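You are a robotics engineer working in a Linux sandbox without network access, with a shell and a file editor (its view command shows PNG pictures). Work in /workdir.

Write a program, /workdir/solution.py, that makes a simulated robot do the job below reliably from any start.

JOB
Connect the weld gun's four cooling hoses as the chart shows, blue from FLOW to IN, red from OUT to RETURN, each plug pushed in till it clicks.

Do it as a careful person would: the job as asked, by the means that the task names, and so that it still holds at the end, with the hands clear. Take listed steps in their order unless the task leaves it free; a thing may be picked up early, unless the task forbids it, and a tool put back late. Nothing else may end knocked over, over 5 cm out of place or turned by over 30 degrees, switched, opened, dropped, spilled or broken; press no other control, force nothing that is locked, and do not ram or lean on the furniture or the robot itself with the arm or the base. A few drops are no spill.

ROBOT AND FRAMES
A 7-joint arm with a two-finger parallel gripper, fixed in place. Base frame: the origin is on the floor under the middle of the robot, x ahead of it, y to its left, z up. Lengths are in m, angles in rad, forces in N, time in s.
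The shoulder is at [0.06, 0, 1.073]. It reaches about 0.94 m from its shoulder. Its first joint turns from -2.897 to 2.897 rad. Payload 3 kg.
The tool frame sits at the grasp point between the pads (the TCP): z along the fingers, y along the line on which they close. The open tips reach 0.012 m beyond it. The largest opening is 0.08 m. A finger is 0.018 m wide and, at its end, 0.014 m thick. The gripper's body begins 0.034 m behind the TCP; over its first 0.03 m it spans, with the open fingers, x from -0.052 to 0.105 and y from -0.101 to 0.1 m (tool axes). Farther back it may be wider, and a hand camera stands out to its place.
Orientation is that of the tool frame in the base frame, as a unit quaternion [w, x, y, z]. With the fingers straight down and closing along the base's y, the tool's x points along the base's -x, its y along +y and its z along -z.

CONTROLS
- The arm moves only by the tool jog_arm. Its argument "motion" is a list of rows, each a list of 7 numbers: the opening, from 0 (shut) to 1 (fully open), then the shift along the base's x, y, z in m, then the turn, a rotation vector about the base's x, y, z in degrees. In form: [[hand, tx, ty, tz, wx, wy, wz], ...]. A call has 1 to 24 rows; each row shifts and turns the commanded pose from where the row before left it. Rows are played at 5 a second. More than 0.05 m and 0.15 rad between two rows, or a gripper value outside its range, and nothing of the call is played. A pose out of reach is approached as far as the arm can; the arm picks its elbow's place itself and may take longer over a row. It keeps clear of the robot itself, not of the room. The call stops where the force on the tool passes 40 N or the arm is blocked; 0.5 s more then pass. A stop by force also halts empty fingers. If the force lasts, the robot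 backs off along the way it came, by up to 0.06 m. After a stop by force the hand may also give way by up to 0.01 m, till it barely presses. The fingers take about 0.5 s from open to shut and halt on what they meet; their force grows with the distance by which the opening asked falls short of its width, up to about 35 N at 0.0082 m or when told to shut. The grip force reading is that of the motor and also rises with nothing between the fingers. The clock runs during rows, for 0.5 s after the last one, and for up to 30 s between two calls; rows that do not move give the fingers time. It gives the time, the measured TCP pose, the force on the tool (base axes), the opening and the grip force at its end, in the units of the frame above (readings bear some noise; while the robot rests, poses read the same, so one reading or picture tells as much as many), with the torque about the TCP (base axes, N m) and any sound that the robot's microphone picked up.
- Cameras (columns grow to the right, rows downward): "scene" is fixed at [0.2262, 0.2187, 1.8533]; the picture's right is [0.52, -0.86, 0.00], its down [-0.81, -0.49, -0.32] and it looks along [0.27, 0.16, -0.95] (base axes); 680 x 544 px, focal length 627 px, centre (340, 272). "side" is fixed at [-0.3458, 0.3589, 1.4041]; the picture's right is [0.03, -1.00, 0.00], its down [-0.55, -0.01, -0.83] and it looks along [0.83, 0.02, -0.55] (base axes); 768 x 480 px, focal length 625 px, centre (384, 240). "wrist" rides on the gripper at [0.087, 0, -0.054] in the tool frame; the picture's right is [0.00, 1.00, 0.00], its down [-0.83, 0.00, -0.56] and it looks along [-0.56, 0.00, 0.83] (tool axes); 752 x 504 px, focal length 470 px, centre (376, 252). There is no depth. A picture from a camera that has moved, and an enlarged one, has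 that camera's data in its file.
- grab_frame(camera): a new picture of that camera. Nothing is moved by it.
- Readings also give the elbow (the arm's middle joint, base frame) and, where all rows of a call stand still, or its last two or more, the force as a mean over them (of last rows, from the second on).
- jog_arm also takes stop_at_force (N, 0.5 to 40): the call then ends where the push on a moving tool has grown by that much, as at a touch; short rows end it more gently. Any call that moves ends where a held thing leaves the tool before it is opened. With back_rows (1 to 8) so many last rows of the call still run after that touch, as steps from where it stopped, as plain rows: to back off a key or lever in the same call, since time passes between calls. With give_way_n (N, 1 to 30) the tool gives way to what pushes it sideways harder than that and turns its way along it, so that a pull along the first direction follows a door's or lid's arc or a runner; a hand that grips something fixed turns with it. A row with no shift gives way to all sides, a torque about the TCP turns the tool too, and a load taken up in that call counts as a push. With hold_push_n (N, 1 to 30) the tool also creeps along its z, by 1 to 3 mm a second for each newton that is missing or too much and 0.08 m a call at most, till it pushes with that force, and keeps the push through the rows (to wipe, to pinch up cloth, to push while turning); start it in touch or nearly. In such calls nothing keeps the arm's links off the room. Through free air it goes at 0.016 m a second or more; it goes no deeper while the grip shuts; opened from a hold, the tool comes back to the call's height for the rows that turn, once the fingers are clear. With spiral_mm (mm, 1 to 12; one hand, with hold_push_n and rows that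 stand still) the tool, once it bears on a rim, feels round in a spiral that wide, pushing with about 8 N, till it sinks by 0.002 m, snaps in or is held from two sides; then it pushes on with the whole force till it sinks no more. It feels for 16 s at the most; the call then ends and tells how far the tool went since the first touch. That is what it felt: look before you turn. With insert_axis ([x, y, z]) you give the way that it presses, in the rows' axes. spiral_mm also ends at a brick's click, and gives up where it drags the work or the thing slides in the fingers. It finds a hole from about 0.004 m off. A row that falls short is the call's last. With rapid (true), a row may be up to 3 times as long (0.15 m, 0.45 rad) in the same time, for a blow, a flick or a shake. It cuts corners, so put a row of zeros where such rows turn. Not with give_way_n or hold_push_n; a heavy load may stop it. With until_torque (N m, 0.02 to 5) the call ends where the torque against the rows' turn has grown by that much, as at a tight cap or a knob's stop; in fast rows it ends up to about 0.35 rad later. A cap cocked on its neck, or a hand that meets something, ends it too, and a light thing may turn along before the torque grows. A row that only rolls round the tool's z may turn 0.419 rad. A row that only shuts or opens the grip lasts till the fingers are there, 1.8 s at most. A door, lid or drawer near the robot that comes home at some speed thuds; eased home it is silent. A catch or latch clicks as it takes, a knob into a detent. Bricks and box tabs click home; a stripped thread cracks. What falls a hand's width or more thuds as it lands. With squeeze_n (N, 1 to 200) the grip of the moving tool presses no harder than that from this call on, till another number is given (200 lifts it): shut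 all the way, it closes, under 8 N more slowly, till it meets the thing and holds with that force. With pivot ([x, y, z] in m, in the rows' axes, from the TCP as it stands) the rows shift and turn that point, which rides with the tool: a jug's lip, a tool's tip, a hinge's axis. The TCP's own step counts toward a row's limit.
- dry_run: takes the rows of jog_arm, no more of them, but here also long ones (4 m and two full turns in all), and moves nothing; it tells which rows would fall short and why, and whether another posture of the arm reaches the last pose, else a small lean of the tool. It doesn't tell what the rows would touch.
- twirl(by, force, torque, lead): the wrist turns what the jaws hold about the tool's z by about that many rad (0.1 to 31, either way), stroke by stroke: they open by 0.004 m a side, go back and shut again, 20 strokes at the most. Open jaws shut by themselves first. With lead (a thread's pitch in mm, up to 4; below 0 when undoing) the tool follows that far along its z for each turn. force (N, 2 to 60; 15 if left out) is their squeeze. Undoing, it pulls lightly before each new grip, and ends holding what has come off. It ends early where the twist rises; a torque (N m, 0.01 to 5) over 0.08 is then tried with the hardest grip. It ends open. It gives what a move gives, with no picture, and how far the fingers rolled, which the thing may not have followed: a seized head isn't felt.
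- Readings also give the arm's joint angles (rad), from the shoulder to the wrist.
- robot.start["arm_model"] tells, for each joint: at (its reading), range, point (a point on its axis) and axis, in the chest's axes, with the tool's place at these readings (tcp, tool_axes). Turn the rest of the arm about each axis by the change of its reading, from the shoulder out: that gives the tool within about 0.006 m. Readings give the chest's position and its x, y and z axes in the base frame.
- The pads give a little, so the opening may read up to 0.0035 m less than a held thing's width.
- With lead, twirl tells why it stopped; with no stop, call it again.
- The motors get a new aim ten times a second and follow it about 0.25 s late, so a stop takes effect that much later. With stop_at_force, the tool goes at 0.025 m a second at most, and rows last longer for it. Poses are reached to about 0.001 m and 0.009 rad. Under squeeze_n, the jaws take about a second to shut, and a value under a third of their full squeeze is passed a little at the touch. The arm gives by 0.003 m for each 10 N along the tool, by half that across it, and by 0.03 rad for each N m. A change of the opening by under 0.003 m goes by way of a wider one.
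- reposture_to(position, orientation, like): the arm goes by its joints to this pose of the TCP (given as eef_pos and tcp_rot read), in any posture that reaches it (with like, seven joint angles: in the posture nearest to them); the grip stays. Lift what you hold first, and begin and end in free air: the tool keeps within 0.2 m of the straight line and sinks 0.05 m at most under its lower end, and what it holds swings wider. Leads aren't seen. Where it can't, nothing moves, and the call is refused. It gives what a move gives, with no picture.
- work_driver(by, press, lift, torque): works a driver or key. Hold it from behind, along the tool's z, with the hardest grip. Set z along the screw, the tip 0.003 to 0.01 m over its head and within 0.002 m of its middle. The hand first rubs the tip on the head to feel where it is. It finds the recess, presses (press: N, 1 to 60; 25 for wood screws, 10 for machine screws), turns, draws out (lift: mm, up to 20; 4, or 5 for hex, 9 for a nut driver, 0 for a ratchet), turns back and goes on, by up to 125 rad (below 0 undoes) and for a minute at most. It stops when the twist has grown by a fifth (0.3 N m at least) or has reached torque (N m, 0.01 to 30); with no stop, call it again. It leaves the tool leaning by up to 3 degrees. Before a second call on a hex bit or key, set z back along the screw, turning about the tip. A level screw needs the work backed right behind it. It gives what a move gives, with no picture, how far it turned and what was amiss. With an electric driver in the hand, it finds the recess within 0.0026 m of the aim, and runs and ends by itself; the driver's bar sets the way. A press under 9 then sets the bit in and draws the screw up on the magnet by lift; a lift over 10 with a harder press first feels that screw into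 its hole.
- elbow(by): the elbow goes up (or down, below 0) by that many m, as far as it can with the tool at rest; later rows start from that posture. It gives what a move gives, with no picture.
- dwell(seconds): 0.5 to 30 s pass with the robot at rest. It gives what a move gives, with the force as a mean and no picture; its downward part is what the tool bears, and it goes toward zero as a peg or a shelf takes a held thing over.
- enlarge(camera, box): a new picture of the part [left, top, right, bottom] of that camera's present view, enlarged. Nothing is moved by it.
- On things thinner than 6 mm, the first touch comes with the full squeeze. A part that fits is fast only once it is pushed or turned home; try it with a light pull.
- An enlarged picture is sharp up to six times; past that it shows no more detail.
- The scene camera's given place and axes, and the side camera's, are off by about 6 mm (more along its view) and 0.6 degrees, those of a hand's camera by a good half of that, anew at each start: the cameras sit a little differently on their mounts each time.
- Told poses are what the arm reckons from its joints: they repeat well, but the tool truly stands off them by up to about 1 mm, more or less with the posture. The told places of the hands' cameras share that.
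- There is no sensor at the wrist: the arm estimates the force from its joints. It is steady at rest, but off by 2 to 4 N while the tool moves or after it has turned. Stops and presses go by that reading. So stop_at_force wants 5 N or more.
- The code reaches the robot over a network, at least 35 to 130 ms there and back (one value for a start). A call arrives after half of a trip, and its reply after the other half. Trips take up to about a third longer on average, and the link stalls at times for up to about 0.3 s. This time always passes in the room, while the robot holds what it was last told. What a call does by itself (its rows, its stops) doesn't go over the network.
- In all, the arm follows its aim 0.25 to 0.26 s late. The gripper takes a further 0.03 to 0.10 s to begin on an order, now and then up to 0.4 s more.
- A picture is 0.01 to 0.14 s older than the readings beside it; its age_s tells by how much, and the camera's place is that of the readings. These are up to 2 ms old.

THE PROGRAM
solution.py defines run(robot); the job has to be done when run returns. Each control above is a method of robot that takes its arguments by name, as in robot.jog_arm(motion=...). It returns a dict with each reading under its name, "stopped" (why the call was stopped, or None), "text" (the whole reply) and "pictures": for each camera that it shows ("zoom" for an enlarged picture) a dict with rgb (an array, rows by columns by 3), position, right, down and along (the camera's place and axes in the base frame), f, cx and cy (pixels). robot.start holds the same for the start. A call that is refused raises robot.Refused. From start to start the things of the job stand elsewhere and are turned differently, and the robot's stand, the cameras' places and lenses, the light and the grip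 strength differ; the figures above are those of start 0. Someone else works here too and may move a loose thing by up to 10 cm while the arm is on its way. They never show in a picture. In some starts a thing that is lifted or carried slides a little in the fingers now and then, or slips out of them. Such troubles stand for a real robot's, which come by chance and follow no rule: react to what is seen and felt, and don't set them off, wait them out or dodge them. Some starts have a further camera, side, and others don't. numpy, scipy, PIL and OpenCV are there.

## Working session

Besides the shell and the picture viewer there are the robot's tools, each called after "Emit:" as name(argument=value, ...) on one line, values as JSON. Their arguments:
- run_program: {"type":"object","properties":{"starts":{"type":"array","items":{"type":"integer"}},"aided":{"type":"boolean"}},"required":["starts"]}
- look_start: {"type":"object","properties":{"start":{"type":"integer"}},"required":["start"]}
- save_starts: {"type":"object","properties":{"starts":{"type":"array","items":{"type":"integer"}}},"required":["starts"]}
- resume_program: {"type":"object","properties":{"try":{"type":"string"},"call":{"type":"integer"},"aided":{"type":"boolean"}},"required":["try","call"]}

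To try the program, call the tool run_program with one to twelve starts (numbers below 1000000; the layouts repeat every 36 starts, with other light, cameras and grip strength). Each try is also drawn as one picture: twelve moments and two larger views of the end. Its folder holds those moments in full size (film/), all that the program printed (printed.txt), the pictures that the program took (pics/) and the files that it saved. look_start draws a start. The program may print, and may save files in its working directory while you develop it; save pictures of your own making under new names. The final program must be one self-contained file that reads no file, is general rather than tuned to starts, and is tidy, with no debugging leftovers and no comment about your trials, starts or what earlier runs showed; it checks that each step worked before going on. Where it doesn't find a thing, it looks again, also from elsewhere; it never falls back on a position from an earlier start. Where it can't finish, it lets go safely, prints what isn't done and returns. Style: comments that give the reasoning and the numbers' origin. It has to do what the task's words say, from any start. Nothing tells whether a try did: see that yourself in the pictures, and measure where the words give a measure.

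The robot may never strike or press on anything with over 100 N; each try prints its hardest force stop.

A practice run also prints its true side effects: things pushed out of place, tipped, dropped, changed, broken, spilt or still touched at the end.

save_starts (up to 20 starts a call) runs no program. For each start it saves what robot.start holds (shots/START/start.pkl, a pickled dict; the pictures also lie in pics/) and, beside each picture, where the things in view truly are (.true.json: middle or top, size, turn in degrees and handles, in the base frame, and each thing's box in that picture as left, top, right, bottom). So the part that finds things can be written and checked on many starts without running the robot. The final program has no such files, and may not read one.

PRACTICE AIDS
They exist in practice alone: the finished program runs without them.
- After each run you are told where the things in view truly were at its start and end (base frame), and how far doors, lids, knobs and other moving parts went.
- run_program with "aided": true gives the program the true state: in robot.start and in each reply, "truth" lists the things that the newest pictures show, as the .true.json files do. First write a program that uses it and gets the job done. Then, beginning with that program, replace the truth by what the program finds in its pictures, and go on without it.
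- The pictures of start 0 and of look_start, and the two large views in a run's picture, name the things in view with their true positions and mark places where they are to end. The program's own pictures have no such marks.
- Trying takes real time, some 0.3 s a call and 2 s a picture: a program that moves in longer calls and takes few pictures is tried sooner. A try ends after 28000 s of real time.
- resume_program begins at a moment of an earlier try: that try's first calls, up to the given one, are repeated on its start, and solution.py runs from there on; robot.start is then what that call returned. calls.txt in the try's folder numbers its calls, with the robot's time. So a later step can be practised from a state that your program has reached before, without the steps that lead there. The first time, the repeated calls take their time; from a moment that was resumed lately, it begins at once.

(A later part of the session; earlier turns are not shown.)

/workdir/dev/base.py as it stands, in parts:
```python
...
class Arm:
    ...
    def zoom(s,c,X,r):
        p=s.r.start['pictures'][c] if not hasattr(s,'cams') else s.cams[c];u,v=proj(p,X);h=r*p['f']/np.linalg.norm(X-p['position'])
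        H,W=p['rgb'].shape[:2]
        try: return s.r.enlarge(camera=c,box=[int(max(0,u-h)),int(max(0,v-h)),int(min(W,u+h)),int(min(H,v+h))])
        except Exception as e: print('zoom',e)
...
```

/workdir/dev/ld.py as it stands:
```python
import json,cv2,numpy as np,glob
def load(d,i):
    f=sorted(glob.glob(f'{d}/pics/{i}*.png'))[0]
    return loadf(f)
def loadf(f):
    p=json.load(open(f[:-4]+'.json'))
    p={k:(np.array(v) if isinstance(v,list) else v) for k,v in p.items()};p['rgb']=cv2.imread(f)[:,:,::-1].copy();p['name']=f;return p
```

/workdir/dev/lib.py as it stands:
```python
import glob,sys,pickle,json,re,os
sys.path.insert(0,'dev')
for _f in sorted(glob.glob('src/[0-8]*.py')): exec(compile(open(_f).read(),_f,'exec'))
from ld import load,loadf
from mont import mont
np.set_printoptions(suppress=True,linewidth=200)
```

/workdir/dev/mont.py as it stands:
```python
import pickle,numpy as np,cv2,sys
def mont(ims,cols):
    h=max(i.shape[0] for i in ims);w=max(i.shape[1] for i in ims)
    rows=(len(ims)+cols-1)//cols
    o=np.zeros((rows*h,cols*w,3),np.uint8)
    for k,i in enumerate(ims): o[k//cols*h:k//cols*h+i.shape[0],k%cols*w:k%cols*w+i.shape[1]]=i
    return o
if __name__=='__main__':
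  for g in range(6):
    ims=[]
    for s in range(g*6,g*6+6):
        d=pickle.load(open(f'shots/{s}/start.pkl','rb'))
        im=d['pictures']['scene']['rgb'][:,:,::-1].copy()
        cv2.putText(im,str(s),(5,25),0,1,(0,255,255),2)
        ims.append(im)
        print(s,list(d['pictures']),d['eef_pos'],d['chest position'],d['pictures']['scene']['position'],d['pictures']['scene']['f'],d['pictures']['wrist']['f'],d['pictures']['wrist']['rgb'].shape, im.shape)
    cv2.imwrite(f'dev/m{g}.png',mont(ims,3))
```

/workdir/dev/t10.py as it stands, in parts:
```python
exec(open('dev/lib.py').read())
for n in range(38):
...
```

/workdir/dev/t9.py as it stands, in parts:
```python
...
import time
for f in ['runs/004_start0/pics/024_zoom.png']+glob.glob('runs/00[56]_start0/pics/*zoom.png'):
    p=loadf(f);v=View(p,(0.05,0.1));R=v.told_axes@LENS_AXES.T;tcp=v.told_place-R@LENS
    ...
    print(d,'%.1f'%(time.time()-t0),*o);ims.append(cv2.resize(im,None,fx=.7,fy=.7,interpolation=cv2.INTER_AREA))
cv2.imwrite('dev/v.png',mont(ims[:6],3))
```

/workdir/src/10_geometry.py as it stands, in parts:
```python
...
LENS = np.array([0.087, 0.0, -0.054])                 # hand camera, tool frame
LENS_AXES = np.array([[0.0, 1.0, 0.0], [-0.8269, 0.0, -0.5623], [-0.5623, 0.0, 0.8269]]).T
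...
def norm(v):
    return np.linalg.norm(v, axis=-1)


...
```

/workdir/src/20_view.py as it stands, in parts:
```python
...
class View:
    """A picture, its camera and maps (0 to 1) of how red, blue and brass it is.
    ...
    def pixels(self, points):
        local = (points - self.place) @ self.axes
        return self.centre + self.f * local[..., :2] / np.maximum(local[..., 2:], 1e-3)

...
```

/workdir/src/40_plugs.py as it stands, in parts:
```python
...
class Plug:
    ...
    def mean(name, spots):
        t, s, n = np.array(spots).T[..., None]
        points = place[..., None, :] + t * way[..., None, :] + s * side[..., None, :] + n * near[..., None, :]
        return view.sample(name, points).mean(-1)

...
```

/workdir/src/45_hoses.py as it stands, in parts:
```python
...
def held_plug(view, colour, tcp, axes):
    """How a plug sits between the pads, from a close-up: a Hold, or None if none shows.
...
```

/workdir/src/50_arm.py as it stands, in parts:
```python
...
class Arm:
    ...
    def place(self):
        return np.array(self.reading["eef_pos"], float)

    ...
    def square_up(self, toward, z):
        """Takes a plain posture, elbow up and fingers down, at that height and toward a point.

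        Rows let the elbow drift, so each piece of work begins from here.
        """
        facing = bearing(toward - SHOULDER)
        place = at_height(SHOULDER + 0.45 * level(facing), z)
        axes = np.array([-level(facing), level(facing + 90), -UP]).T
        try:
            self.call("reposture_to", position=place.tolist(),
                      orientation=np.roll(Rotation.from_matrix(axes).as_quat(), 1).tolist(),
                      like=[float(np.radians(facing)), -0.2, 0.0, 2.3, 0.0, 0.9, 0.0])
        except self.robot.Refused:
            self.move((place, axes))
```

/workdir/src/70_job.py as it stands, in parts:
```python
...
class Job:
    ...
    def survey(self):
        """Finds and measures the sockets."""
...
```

```bash
cd /workdir && grep -v -E "dip 90 sc 1.00" runs/008_start0/printed.txt | cut -c1-190
```

```text
survey [0.638  0.4967 0.7407] -135.0 [-1.4  1.9  1.4  4.4  0.6  0.6] 5 [0.06 0.04]
== transformer OUT 19.7
  look 1 call 24
     0 red  [ -94 -172   10] head -20 dip -4 sc 0.95 end [-428  -76    5] top 8 mate 2
     1 red  [ 101 -188   11] head 172 dip -7 sc 0.81 end [ 153 -270  113] top 113 mate None
     2 red  [-458  -66    8] head 161 dip 1 sc 0.80 end [-124 -161    8] top 9 mate 0
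     3 blue  [-128 -227    9] head -18 dip -3 sc 0.95 end [-461 -134    7] top 8 mate 5
     4 blue  [ -29 -179   10] head -172 dip -5 sc 0.86 end [ 310 -130   31] top 31 mate None
     5 blue  [-493 -124    9] head 162 dip -0 sc 0.74 end [-161 -215    7] top 9 mate 3
   picks [(1, 42.0, 0, 0.0), (2, 42.0, 0, 0.0), (1, 35.0, 0, 0.7), (2, 35.0, 0, 0.7), (0, 35.0, 0, 0.9)]
   aim heading 130
   sides [(-170, 1.02), (-180, 1.04), (-160, 1.04), (-190, 1.09), (-150, 1.11), (-200, 1.16)]
   refit [ 0.5  0.3 -1.1] 3.4 1.0
   hold 34 slant 39.9 back 20.3 shallow 8.5 y 1.2 res 0.35 0.0147 [ 0.5  0.7 -0.3  1.8  1.   1.2  0.6]
   sides [(-170, 1.03), (-180, 1.05), (-160, 1.05), (-190, 1.1), (-150, 1.13), (-200, 1.17)]
   hold 38 slant 41.2 back 19.6 shallow 10.6 y 0.8 res 0.32 0.0147 [ 1.7  1.2 -0.8  1.2 -0.1  1.2  1.8]
      call 40 jog_arm stopped in row 4: it sank and bears again, or is held from two sides; the commanded pose i {'heard': 'snap'} [-0.7, -3.6, -1.2]
   SEAT transformer OUT [ 2.1 -1.8 -0.6] [0.0021, -0.003, -0.0144] [-0.7, -3.6, -1.2]
== RETURN 1 63.4
      call 45 force [5.9, -1.5, -4.4]
      call 49 force [5.9, -0.3, -4.7]
  look 2 call 50
     1 red  [ -94 -172    9] head -19 dip -4 sc 0.95 end [-430  -77    8] top 8 mate 3
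     2 red  [  27 -137   12] head -43 dip 53 sc 0.79 end [-193  -31  114] top 173 mate 0
     3 red  [-459  -66    6] head 161 dip 3 sc 0.73 end [-124 -162    8] top 8 mate 1
     4 blue  [-128 -227    8] head -18 dip -3 sc 0.95 end [-460 -134    6] top 7 mate 6
     5 blue  [ -29 -179    9] head -172 dip -4 sc 0.89 end [ 312 -120    0] top 7 mate None
     6 blue  [-494 -124    6] head 163 dip 7 sc 0.58 end [-161 -216    6] top 10 mate 4
   picks [(2, 42.0, 0, 0.0), (2, 42.0, -15, 0.03), (2, 42.0, -30, 0.11), (2, 42.0, 15, 0.27), (2, 35.0, 0, 0.7), (2, 35.0, -15, 0.73), (2, 35.0, 15, 0.73), (2, 35.0, -30, 0.81)]
   aim heading 22
   sides [(-60, 1.15), (-70, 1.21), (-80, 1.48), (-90, 1.85), (-100, 2.35)]
      call 54 force [5.3, -1.6, -5.3]
   refit [-1.2 -0.9  0.8] 2.9 1.0
      call 56 force [5.8, -1.7, -6.3]
   hold 60 slant 40.4 back 21.1 shallow 6.6 y 0.2 res 0.17 0.0149 [ 0.7  0.6 -0.1  2.   0.4  0.5 -1.2]
   sides [(-20, 1.16), (-70, 1.18), (-60, 1.26), (-80, 1.45), (-90, 1.82), (-100, 2.32)]
   hold 63 slant 42.0 back 20.4 shallow 6.6 y 0.2 res 0.22 0.0149 [ 0.4  1.1  0.3  1.1  0.7  1.  -1.9]
      call 65 jog_arm stopped in row 4: it sank and bears again, or is held from two sides; the commanded pose i {'heard': 'snap'} [0.8, -0.4, 2.1]
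   SEAT RETURN 1 [-1.   1.1 -0.3] [0.0003, -0.0004, -0.0063] [0.8, -0.4, 2.1]
== gun OUT 102.6
  look 3 call 75
     2 red  [-257    8   40] head -21 dip 86 sc 0.86 end [-411  222   92] top 157 mate None
     3 red  [ -94 -172    9] head -18 dip -4 sc 0.79 end [-426  -75   16] top 20 mate None
     4 blue  [ -29 -179    8] head -173 dip -1 sc 0.95 end [ 312 -121    4] top 8 mate 5
     5 blue  [ 347 -118    9] head 6 dip -4 sc 0.93 end [   5 -174    7] top 7 mate 4
     6 blue  [-127 -227    9] head -18 dip -3 sc 0.67 end [ -42 -251  211] top 211 mate None
   picks [(3, 35.0, 0, 2.44)]
   aim heading 70
   sides [(-20, 1.4), (-30, 1.6), (-40, 1.9), (-50, 2.32), (-180, 3.57)]
      dry 78 would fall short: row 10, 11 (row 10: the arm is stretched; short by 0.032 m and 0.105 rad; no clear posture r
   refit [-0.6 -0.   0.2] 1.9 1.0
   hold 86 slant 33.7 back 20.5 shallow 7.2 y 0.2 res 0.25 0.0147 [ 0.8  0.7  0.3  1.7 -0.8  1.2 -0.6]
   sides [(-20, 1.43), (-30, 1.63), (-40, 1.93), (-50, 2.34), (-180, 3.68)]
      dry 87 would fall short: row 6, 7 (row 6: the arm is stretched; short by 0.033 m and 0.105 rad; no clear posture reac
   hold 91 slant 35.3 back 19.1 shallow 8.1 y -0.2 res 0.35 0.0147 [-0.   1.3  0.6  0.9  0.5  1.2 -1.8]
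      call 93 jog_arm stopped in row 4: it sank and bears again, or is held from two sides; the commanded pose i {'heard': 'snap'} [0.0, -2.0, 1.7]
   SEAT gun OUT [-0.6  1.3 -0.8] [-0.001, 0.0003, -0.0133] [0.0, -2.0, 1.7]
== RETURN 2 146.2
  look 4 call 103
     3 red  [ 144 -137   11] head -26 dip 42 sc 0.86 end [204  -2  98] top 144 mate 2
     4 blue  [ -29 -179    9] head -172 dip -4 sc 0.94 end [ 312 -122    7] top 8 mate 5
     5 blue  [ 346 -118    8] head 7 dip -1 sc 0.83 end [   3 -175    9] top 9 mate 4
     6 blue  [-128 -227    9] head -18 dip -3 sc 0.83 end [-187 -201  120] top 120 mate None
   picks [(3, 42.0, 0, 0.0), (3, 42.0, -15, 0.03), (3, 42.0, -30, 0.67), (3, 35.0, 0, 0.7), (3, 35.0, -15, 0.73), (3, 35.0, -30, 1.05)]
   aim heading 168
   sides [(-80, 1.83), (-90, 1.96), (-100, 2.24), (-70, 2.33), (-110, 2.49)]
   refit [ 0.1 -0.   0.5] 0.9 1.0
   hold 113 slant 38.8 back 21.2 shallow 5.3 y -0.3 res 0.30 0.0151 [ 0.5  0.7  0.   1.8 -0.   0.7 -1.4]
   sides [(-90, 1.73), (-80, 1.81), (-100, 2.02), (-70, 2.31), (-110, 2.46)]
   hold 117 slant 40.0 back 20.5 shallow 6.9 y -0.1 res 0.13 0.0151 [ 0.6  1.   0.2  1.3  2.1 -0.1 -2.3]
      call 119 jog_arm stopped in row 4: it sank and bears again, or is held from two sides; the commanded pose i {'heard': 'snap'} [-3.9, -0.7, 4.8]
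   SEAT RETURN 2 [ 0.1  0.7 -1.1] [-0.0001, -0.0001, -0.0064] [-3.9, -0.7, 4.8]
== FLOW 1 188.7
  look 5 call 129
     4 red  [283  50  15] head -24 dip 89 sc 0.55 end [451 273   0] top 90 mate None
     5 blue  [-128 -227    9] head -18 dip -3 sc 0.95 end [-460 -134    7] top 7 mate 7
     6 blue  [ -29 -179    9] head -172 dip -5 sc 0.86 end [ 306 -130   32] top 32 mate None
     7 blue  [-494 -124    8] head 163 dip -1 sc 0.75 end [-161 -216    8] top 8 mate 5
   picks [(5, 42.0, 0, 0.0), (7, 42.0, 0, 0.0), (6, 42.0, 0, 0.47), (5, 35.0, 0, 0.7), (7, 35.0, 0, 0.7), (6, 35.0, 0, 1.0)]
   aim heading 60
   sides [(0, 2.25), (20, 2.58), (-10, 2.94), (-30, 4.21), (-40, 4.22), (-50, 4.24)]
   refit [-0.6 -0.4  0.9] 2.4 1.0
   hold 139 slant 39.6 back 21.4 shallow 8.9 y -0.2 res 0.49 0.0149 [ 1.   0.7  0.1  1.8 -0.7  1.2 -0.5]
   sides [(20, 2.49), (-30, 3.4), (-40, 3.62), (-50, 3.97), (-60, 4.18)]
      dry 140 would fall short: row 6, 7 (row 6: the arm is stretched; short by 0.015 m and 0.052 rad; no clear posture reac
   hold 144 slant 41.1 back 19.9 shallow 8.8 y -0.2 res 0.57 0.0149 [ 0.4  0.8  0.3  1.6  1.   0.7 -2.1]
      call 146 jog_arm stopped in row 4: it sank and bears again, or is held from two sides; the commanded pose i {'heard': 'snap'} [1.6, 0.1, -0.5]
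   SEAT FLOW 1 [-1.   0.8 -0.4] [-0.0006, -0.0004, -0.0097] [1.6, 0.1, -0.5]
== transformer IN 230.8
  look 6 call 156
     5 blue  [-264 -203    9] head -129 dip 30 sc 0.95 end [-35 -32  95] top 133 mate 4
     6 blue  [ -29 -179    9] head -172 dip -4 sc 0.93 end [ 312 -121    2] top 6 mate None
   picks [(5, 42.0, 0, 0.0), (5, 42.0, -15, 0.03), (5, 42.0, 15, 0.03), (5, 42.0, -30, 0.53), (5, 42.0, 30, 0.53), (5, 35.0, 0, 0.7), (5, 35.0, -15, 0.73), (5, 35.0, 15, 0.73)]
   aim heading 159
   sides [(-170, 1.09), (-180, 1.29), (-160, 1.47), (-150, 2.1), (-90, 4.12), (-80, 4.45)]
      dry 159 would fall short: row 10, 11 (row 10: the arm is stretched; short by 0.016 m and 0.087 rad; no clear posture r
      dry 160 would fall short: row 9, 10, 11 (row 9: the arm is stretched; short by 0.028 m and 0.157 rad; no clear posture
   refit [-0.1 -0.   0.6] 1.9 1.0
   hold 168 slant 34.5 back 19.5 shallow 8.8 y 0.4 res 0.33 0.0147 [0.9 0.6 0.2 1.9 0.1 0.8 0.9]
   sides [(-160, 1.11), (-170, 1.12), (-150, 1.87)]
   hold 171 slant 35.9 back 19.0 shallow 10.1 y 0.2 res 0.21 0.0147 [ 1.3  1.2 -0.4  0.8 -0.6  1.2  1.9]
      call 173 jog_arm stopped in row 4: it sank and bears again, or is held from two sides; the commanded pose i {'heard': 'snap'} [-1.4, -2.9, 4.4]
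   SEAT transformer IN [ 0.7 -0.6 -0.6] [-0.0003, -0.0001, -0.0062] [-1.4, -2.9, 4.4]
== FLOW 2 272.7
  look 7 call 183
     6 red  [-256    8   41] head -4 dip 87 sc 0.86 end [-415  214   90] top 157 mate None
     7 blue  [ -29 -179    9] head -172 dip -3 sc 0.95 end [ 312 -122    7] top 7 mate 8
     8 blue  [ 347 -118    9] head 7 dip -3 sc 0.94 end [   5 -175    9] top 9 mate 7
     9 blue  [-287   97   22] head -40 dip 88 sc 0.53 end [-67 -32 149] top 183 mate None
   picks [(8, 42.0, 0, 0.59), (8, 35.0, 0, 1.29), (7, 42.0, 0, 1.96), (7, 35.0, 0, 2.49)]
   aim heading 140
   sides [(-100, 3.29), (-190, 3.36), (-110, 3.49), (-200, 4.21), (-180, 5.0), (-150, 5.58)]
   refit [-0.6 -0.7  1.1] 1.3 1.0
   hold 193 slant 38.9 back 19.6 shallow 9.0 y 0.3 res 0.64 0.0149 [ 0.4  0.9 -0.1  1.6 -1.1  0.6 -1.2]
   sides [(-100, 2.94), (-110, 3.72), (-120, 5.97)]
   hold 197 slant 40.9 back 17.7 shallow 11.8 y -0.1 res 0.61 0.0147 [ 1.   0.8 -0.3  1.6  2.8  0.1 -2.5]
      call 199 jog_arm stopped in row 4: it sank and bears again, or is held from two sides; the commanded pose i {'heard': 'snap'} [-3.8, -2.8, 2.5]
   SEAT FLOW 2 [ 2.   1.9 -0.5] [0.0012, 0.0017, -0.014] [-3.8, -2.8, 2.5]
== gun IN 319.6
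  look 8 call 209
     7 blue  [-85 -84  12] head -14 dip 51 sc 0.93 end [ 37 -32  97] top 156 mate 6
   picks [(7, 42.0, -45, 1.82), (7, 35.0, -45, 2.76)]
   aim heading 15
   sides [(-80, 1.92), (-90, 2.03), (-70, 2.13), (-100, 2.76)]
   refit [ 0.1  0.3 -0.5] 0.4 1.0
   hold 219 slant 39.6 back 20.3 shallow 5.2 y -0.6 res 0.65 0.0149 [ 0.9  0.6 -0.2  2.  -1.3  0.1  0.6]
   sides [(-80, 1.82), (-90, 1.84), (-70, 2.06)]
   hold 222 slant 37.4 back 19.4 shallow 7.3 y 0.0 res 0.41 0.0149 [ 0.2  1.2  0.1  0.9 -2.2 -0.5  1.7]
      call 224 jog_arm stopped in row 4: it sank and bears again, or is held from two sides; the commanded pose i {'heard': 'snap'} [-2.5, 0.3, 2.1]
   SEAT gun IN [-0.4  1.1 -0.6] [0.0001, -0.0002, -0.0091] [-2.5, 0.3, 2.1]
  look 9 call 234
clicked 8 snapsnapsnapsnapsnapsnapsnapsnap
```

View /workdir/runs/008_start0/film.png

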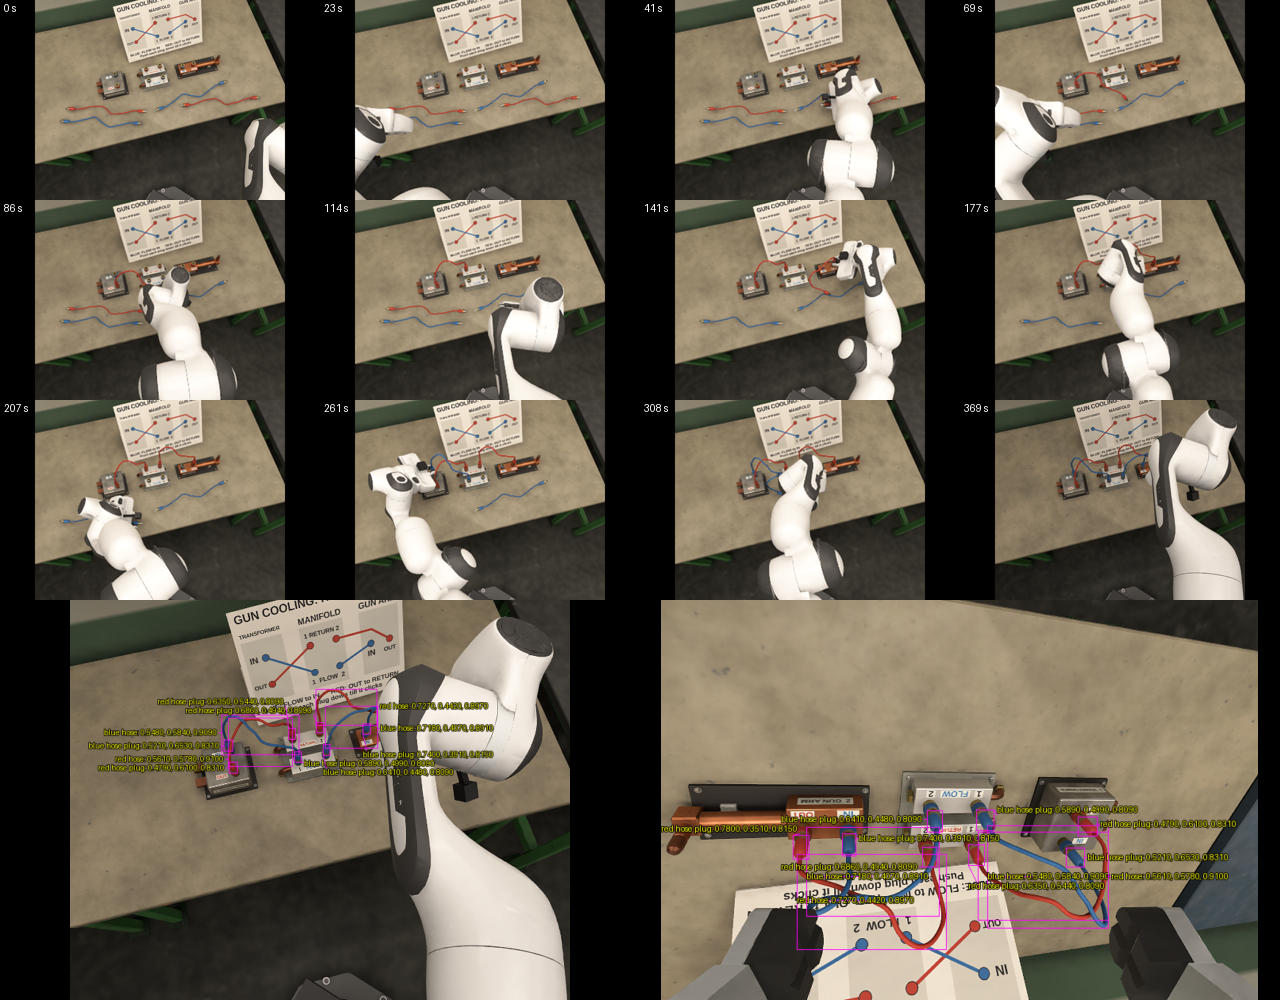

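```bash
cd /workdir; ls runs/008_start0/pics/*.png | xargs -n1 basename | tr '\n' ' '; cat > dev/zooms.py <<'E'
exec(open('dev/lib.py').read())
ims=[]
for d in sys.argv[1:]:
    s,mt,cast=pickle.load(open(d+'/survey.pkl','rb'))
    for f in sorted(glob.glob(d+'/pics/*zoom.png')):
        p=loadf(f);v=View(p,cast,mt);R=v.told_axes@LENS_AXES.T;tcp=v.told_place-R@LENS
        c=max(('red','blue'),key=lambda c:v.maps[c][-40:,330:430].mean())
        h=held_plug(v,c,tcp,R);im=p['rgb'][:,:,::-1].copy()
        if h:
            x,res,cols,rows,l,r,rim=h.raw
            for a,b in zip(cols,rows): cv2.circle(im,(int(a),int(b)),1,(0,255,0),-1)
            for a in (l,r): cv2.line(im,(int(round(a)),rim-22),(int(round(a)),rim-2),(0,255,0),1)
            cv2.putText(im,'%.1f %.1f %.1f'%(h.slant,h.place@h.way*1000,-h.place@h.toward_hand*1000),(200,60),0,.8,(0,255,0),2)
        cv2.putText(im,f.split('/')[-1],(200,25),0,.8,(0,255,255),2)
        ims.append(cv2.resize(im[:,180:580],None,fx=.6,fy=.6,interpolation=cv2.INTER_AREA))
cv2.imwrite('dev/v.png',mont(ims,8))
E
python3 dev/zooms.py runs/008_start0
cat > dev/looks.py <<'E'
# looks.py rundir scale k...
exec(open('dev/lib.py').read())
d=sys.argv[1];sc=float(sys.argv[2]);ims=[]
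s,mt,cast=pickle.load(open(d+'/survey.pkl','rb'))
def look_pics(d,k):
    F=sorted(glob.glob(d+'/pics/*wrist.json'),key=lambda f:int(os.path.basename(f).split('_')[0]));pos=[np.array(json.load(open(f))['position']) for f in F];i=0;prev=[]
    for kk in range(1,k+1):
        cl,places,plugs=pickle.load(open(d+'/look%02d.pkl'%kk,'rb'))
        got=prev[:len(places)-3] if len(places)>3 else []
        for pl in places[len(got):]:
            while norm(pos[i]-pl)>2e-4: i+=1
            got.append(F[i][:-5]+'.png');i+=1
        prev=got
    return cl,got,plugs
for k in sys.argv[3:]:
    cl,fs,plugs=look_pics(d,int(k))
    for f in fs:
        p=loadf(f);v=View(p,cast,mt);im=p['rgb'][:,:,::-1].copy()
        for i,(c,pl,w,so,hose) in enumerate(plugs):
            if len(hose): cv2.polylines(im,[v.pixels(hose).round().astype(np.int32)],False,(0,255,0),1)
            cv2.putText(im,str(i),tuple(v.pixels(pl+w*.02).astype(int).tolist()),0,.6,(0,255,255),2)
        cv2.putText(im,'%s look %s'%(os.path.basename(f),k),(5,20),0,.6,(0,255,255),2)
        ims.append(cv2.resize(im,None,fx=sc,fy=sc,interpolation=cv2.INTER_AREA))
cv2.imwrite('dev/v1.png',mont(ims,3))
E
python3 dev/looks.py runs/008_start0 0.7 1 3 8
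```

```text
000_scene.png 000_side.png 000_wrist.png 004_wrist.png 006_wrist.png 008_wrist.png 011_wrist.png 013_wrist.png 015_wrist.png 018_wrist.png 020_wrist.png 024_wrist.png 026_wrist.png 028_wrist.png 035_wrist.png 041_zoom.png 046_zoom.png 057_wrist.png 059_wrist.png 061_wrist.png 067_wrist.png 074_zoom.png 077_zoom.png 088_wrist.png 090_wrist.png 092_wrist.png 099_wrist.png 105_zoom.png 111_zoom.png 121_wrist.png 123_wrist.png 125_wrist.png 131_wrist.png 137_zoom.png 142_zoom.png 151_wrist.png 154_wrist.png 156_wrist.png 161_wrist.png 167_zoom.png 173_zoom.png 182_wrist.png 184_wrist.png 186_wrist.png 194_wrist.png 199_zoom.png 203_zoom.png 212_wrist.png 214_wrist.png 216_wrist.png 222_wrist.png 227_zoom.png 232_zoom.png 240_wrist.png 243_wrist.png 245_wrist.png 250_wrist.png 256_zoom.png 259_zoom.png 268_wrist.png 270_wrist.png 272_wrist.png 
```

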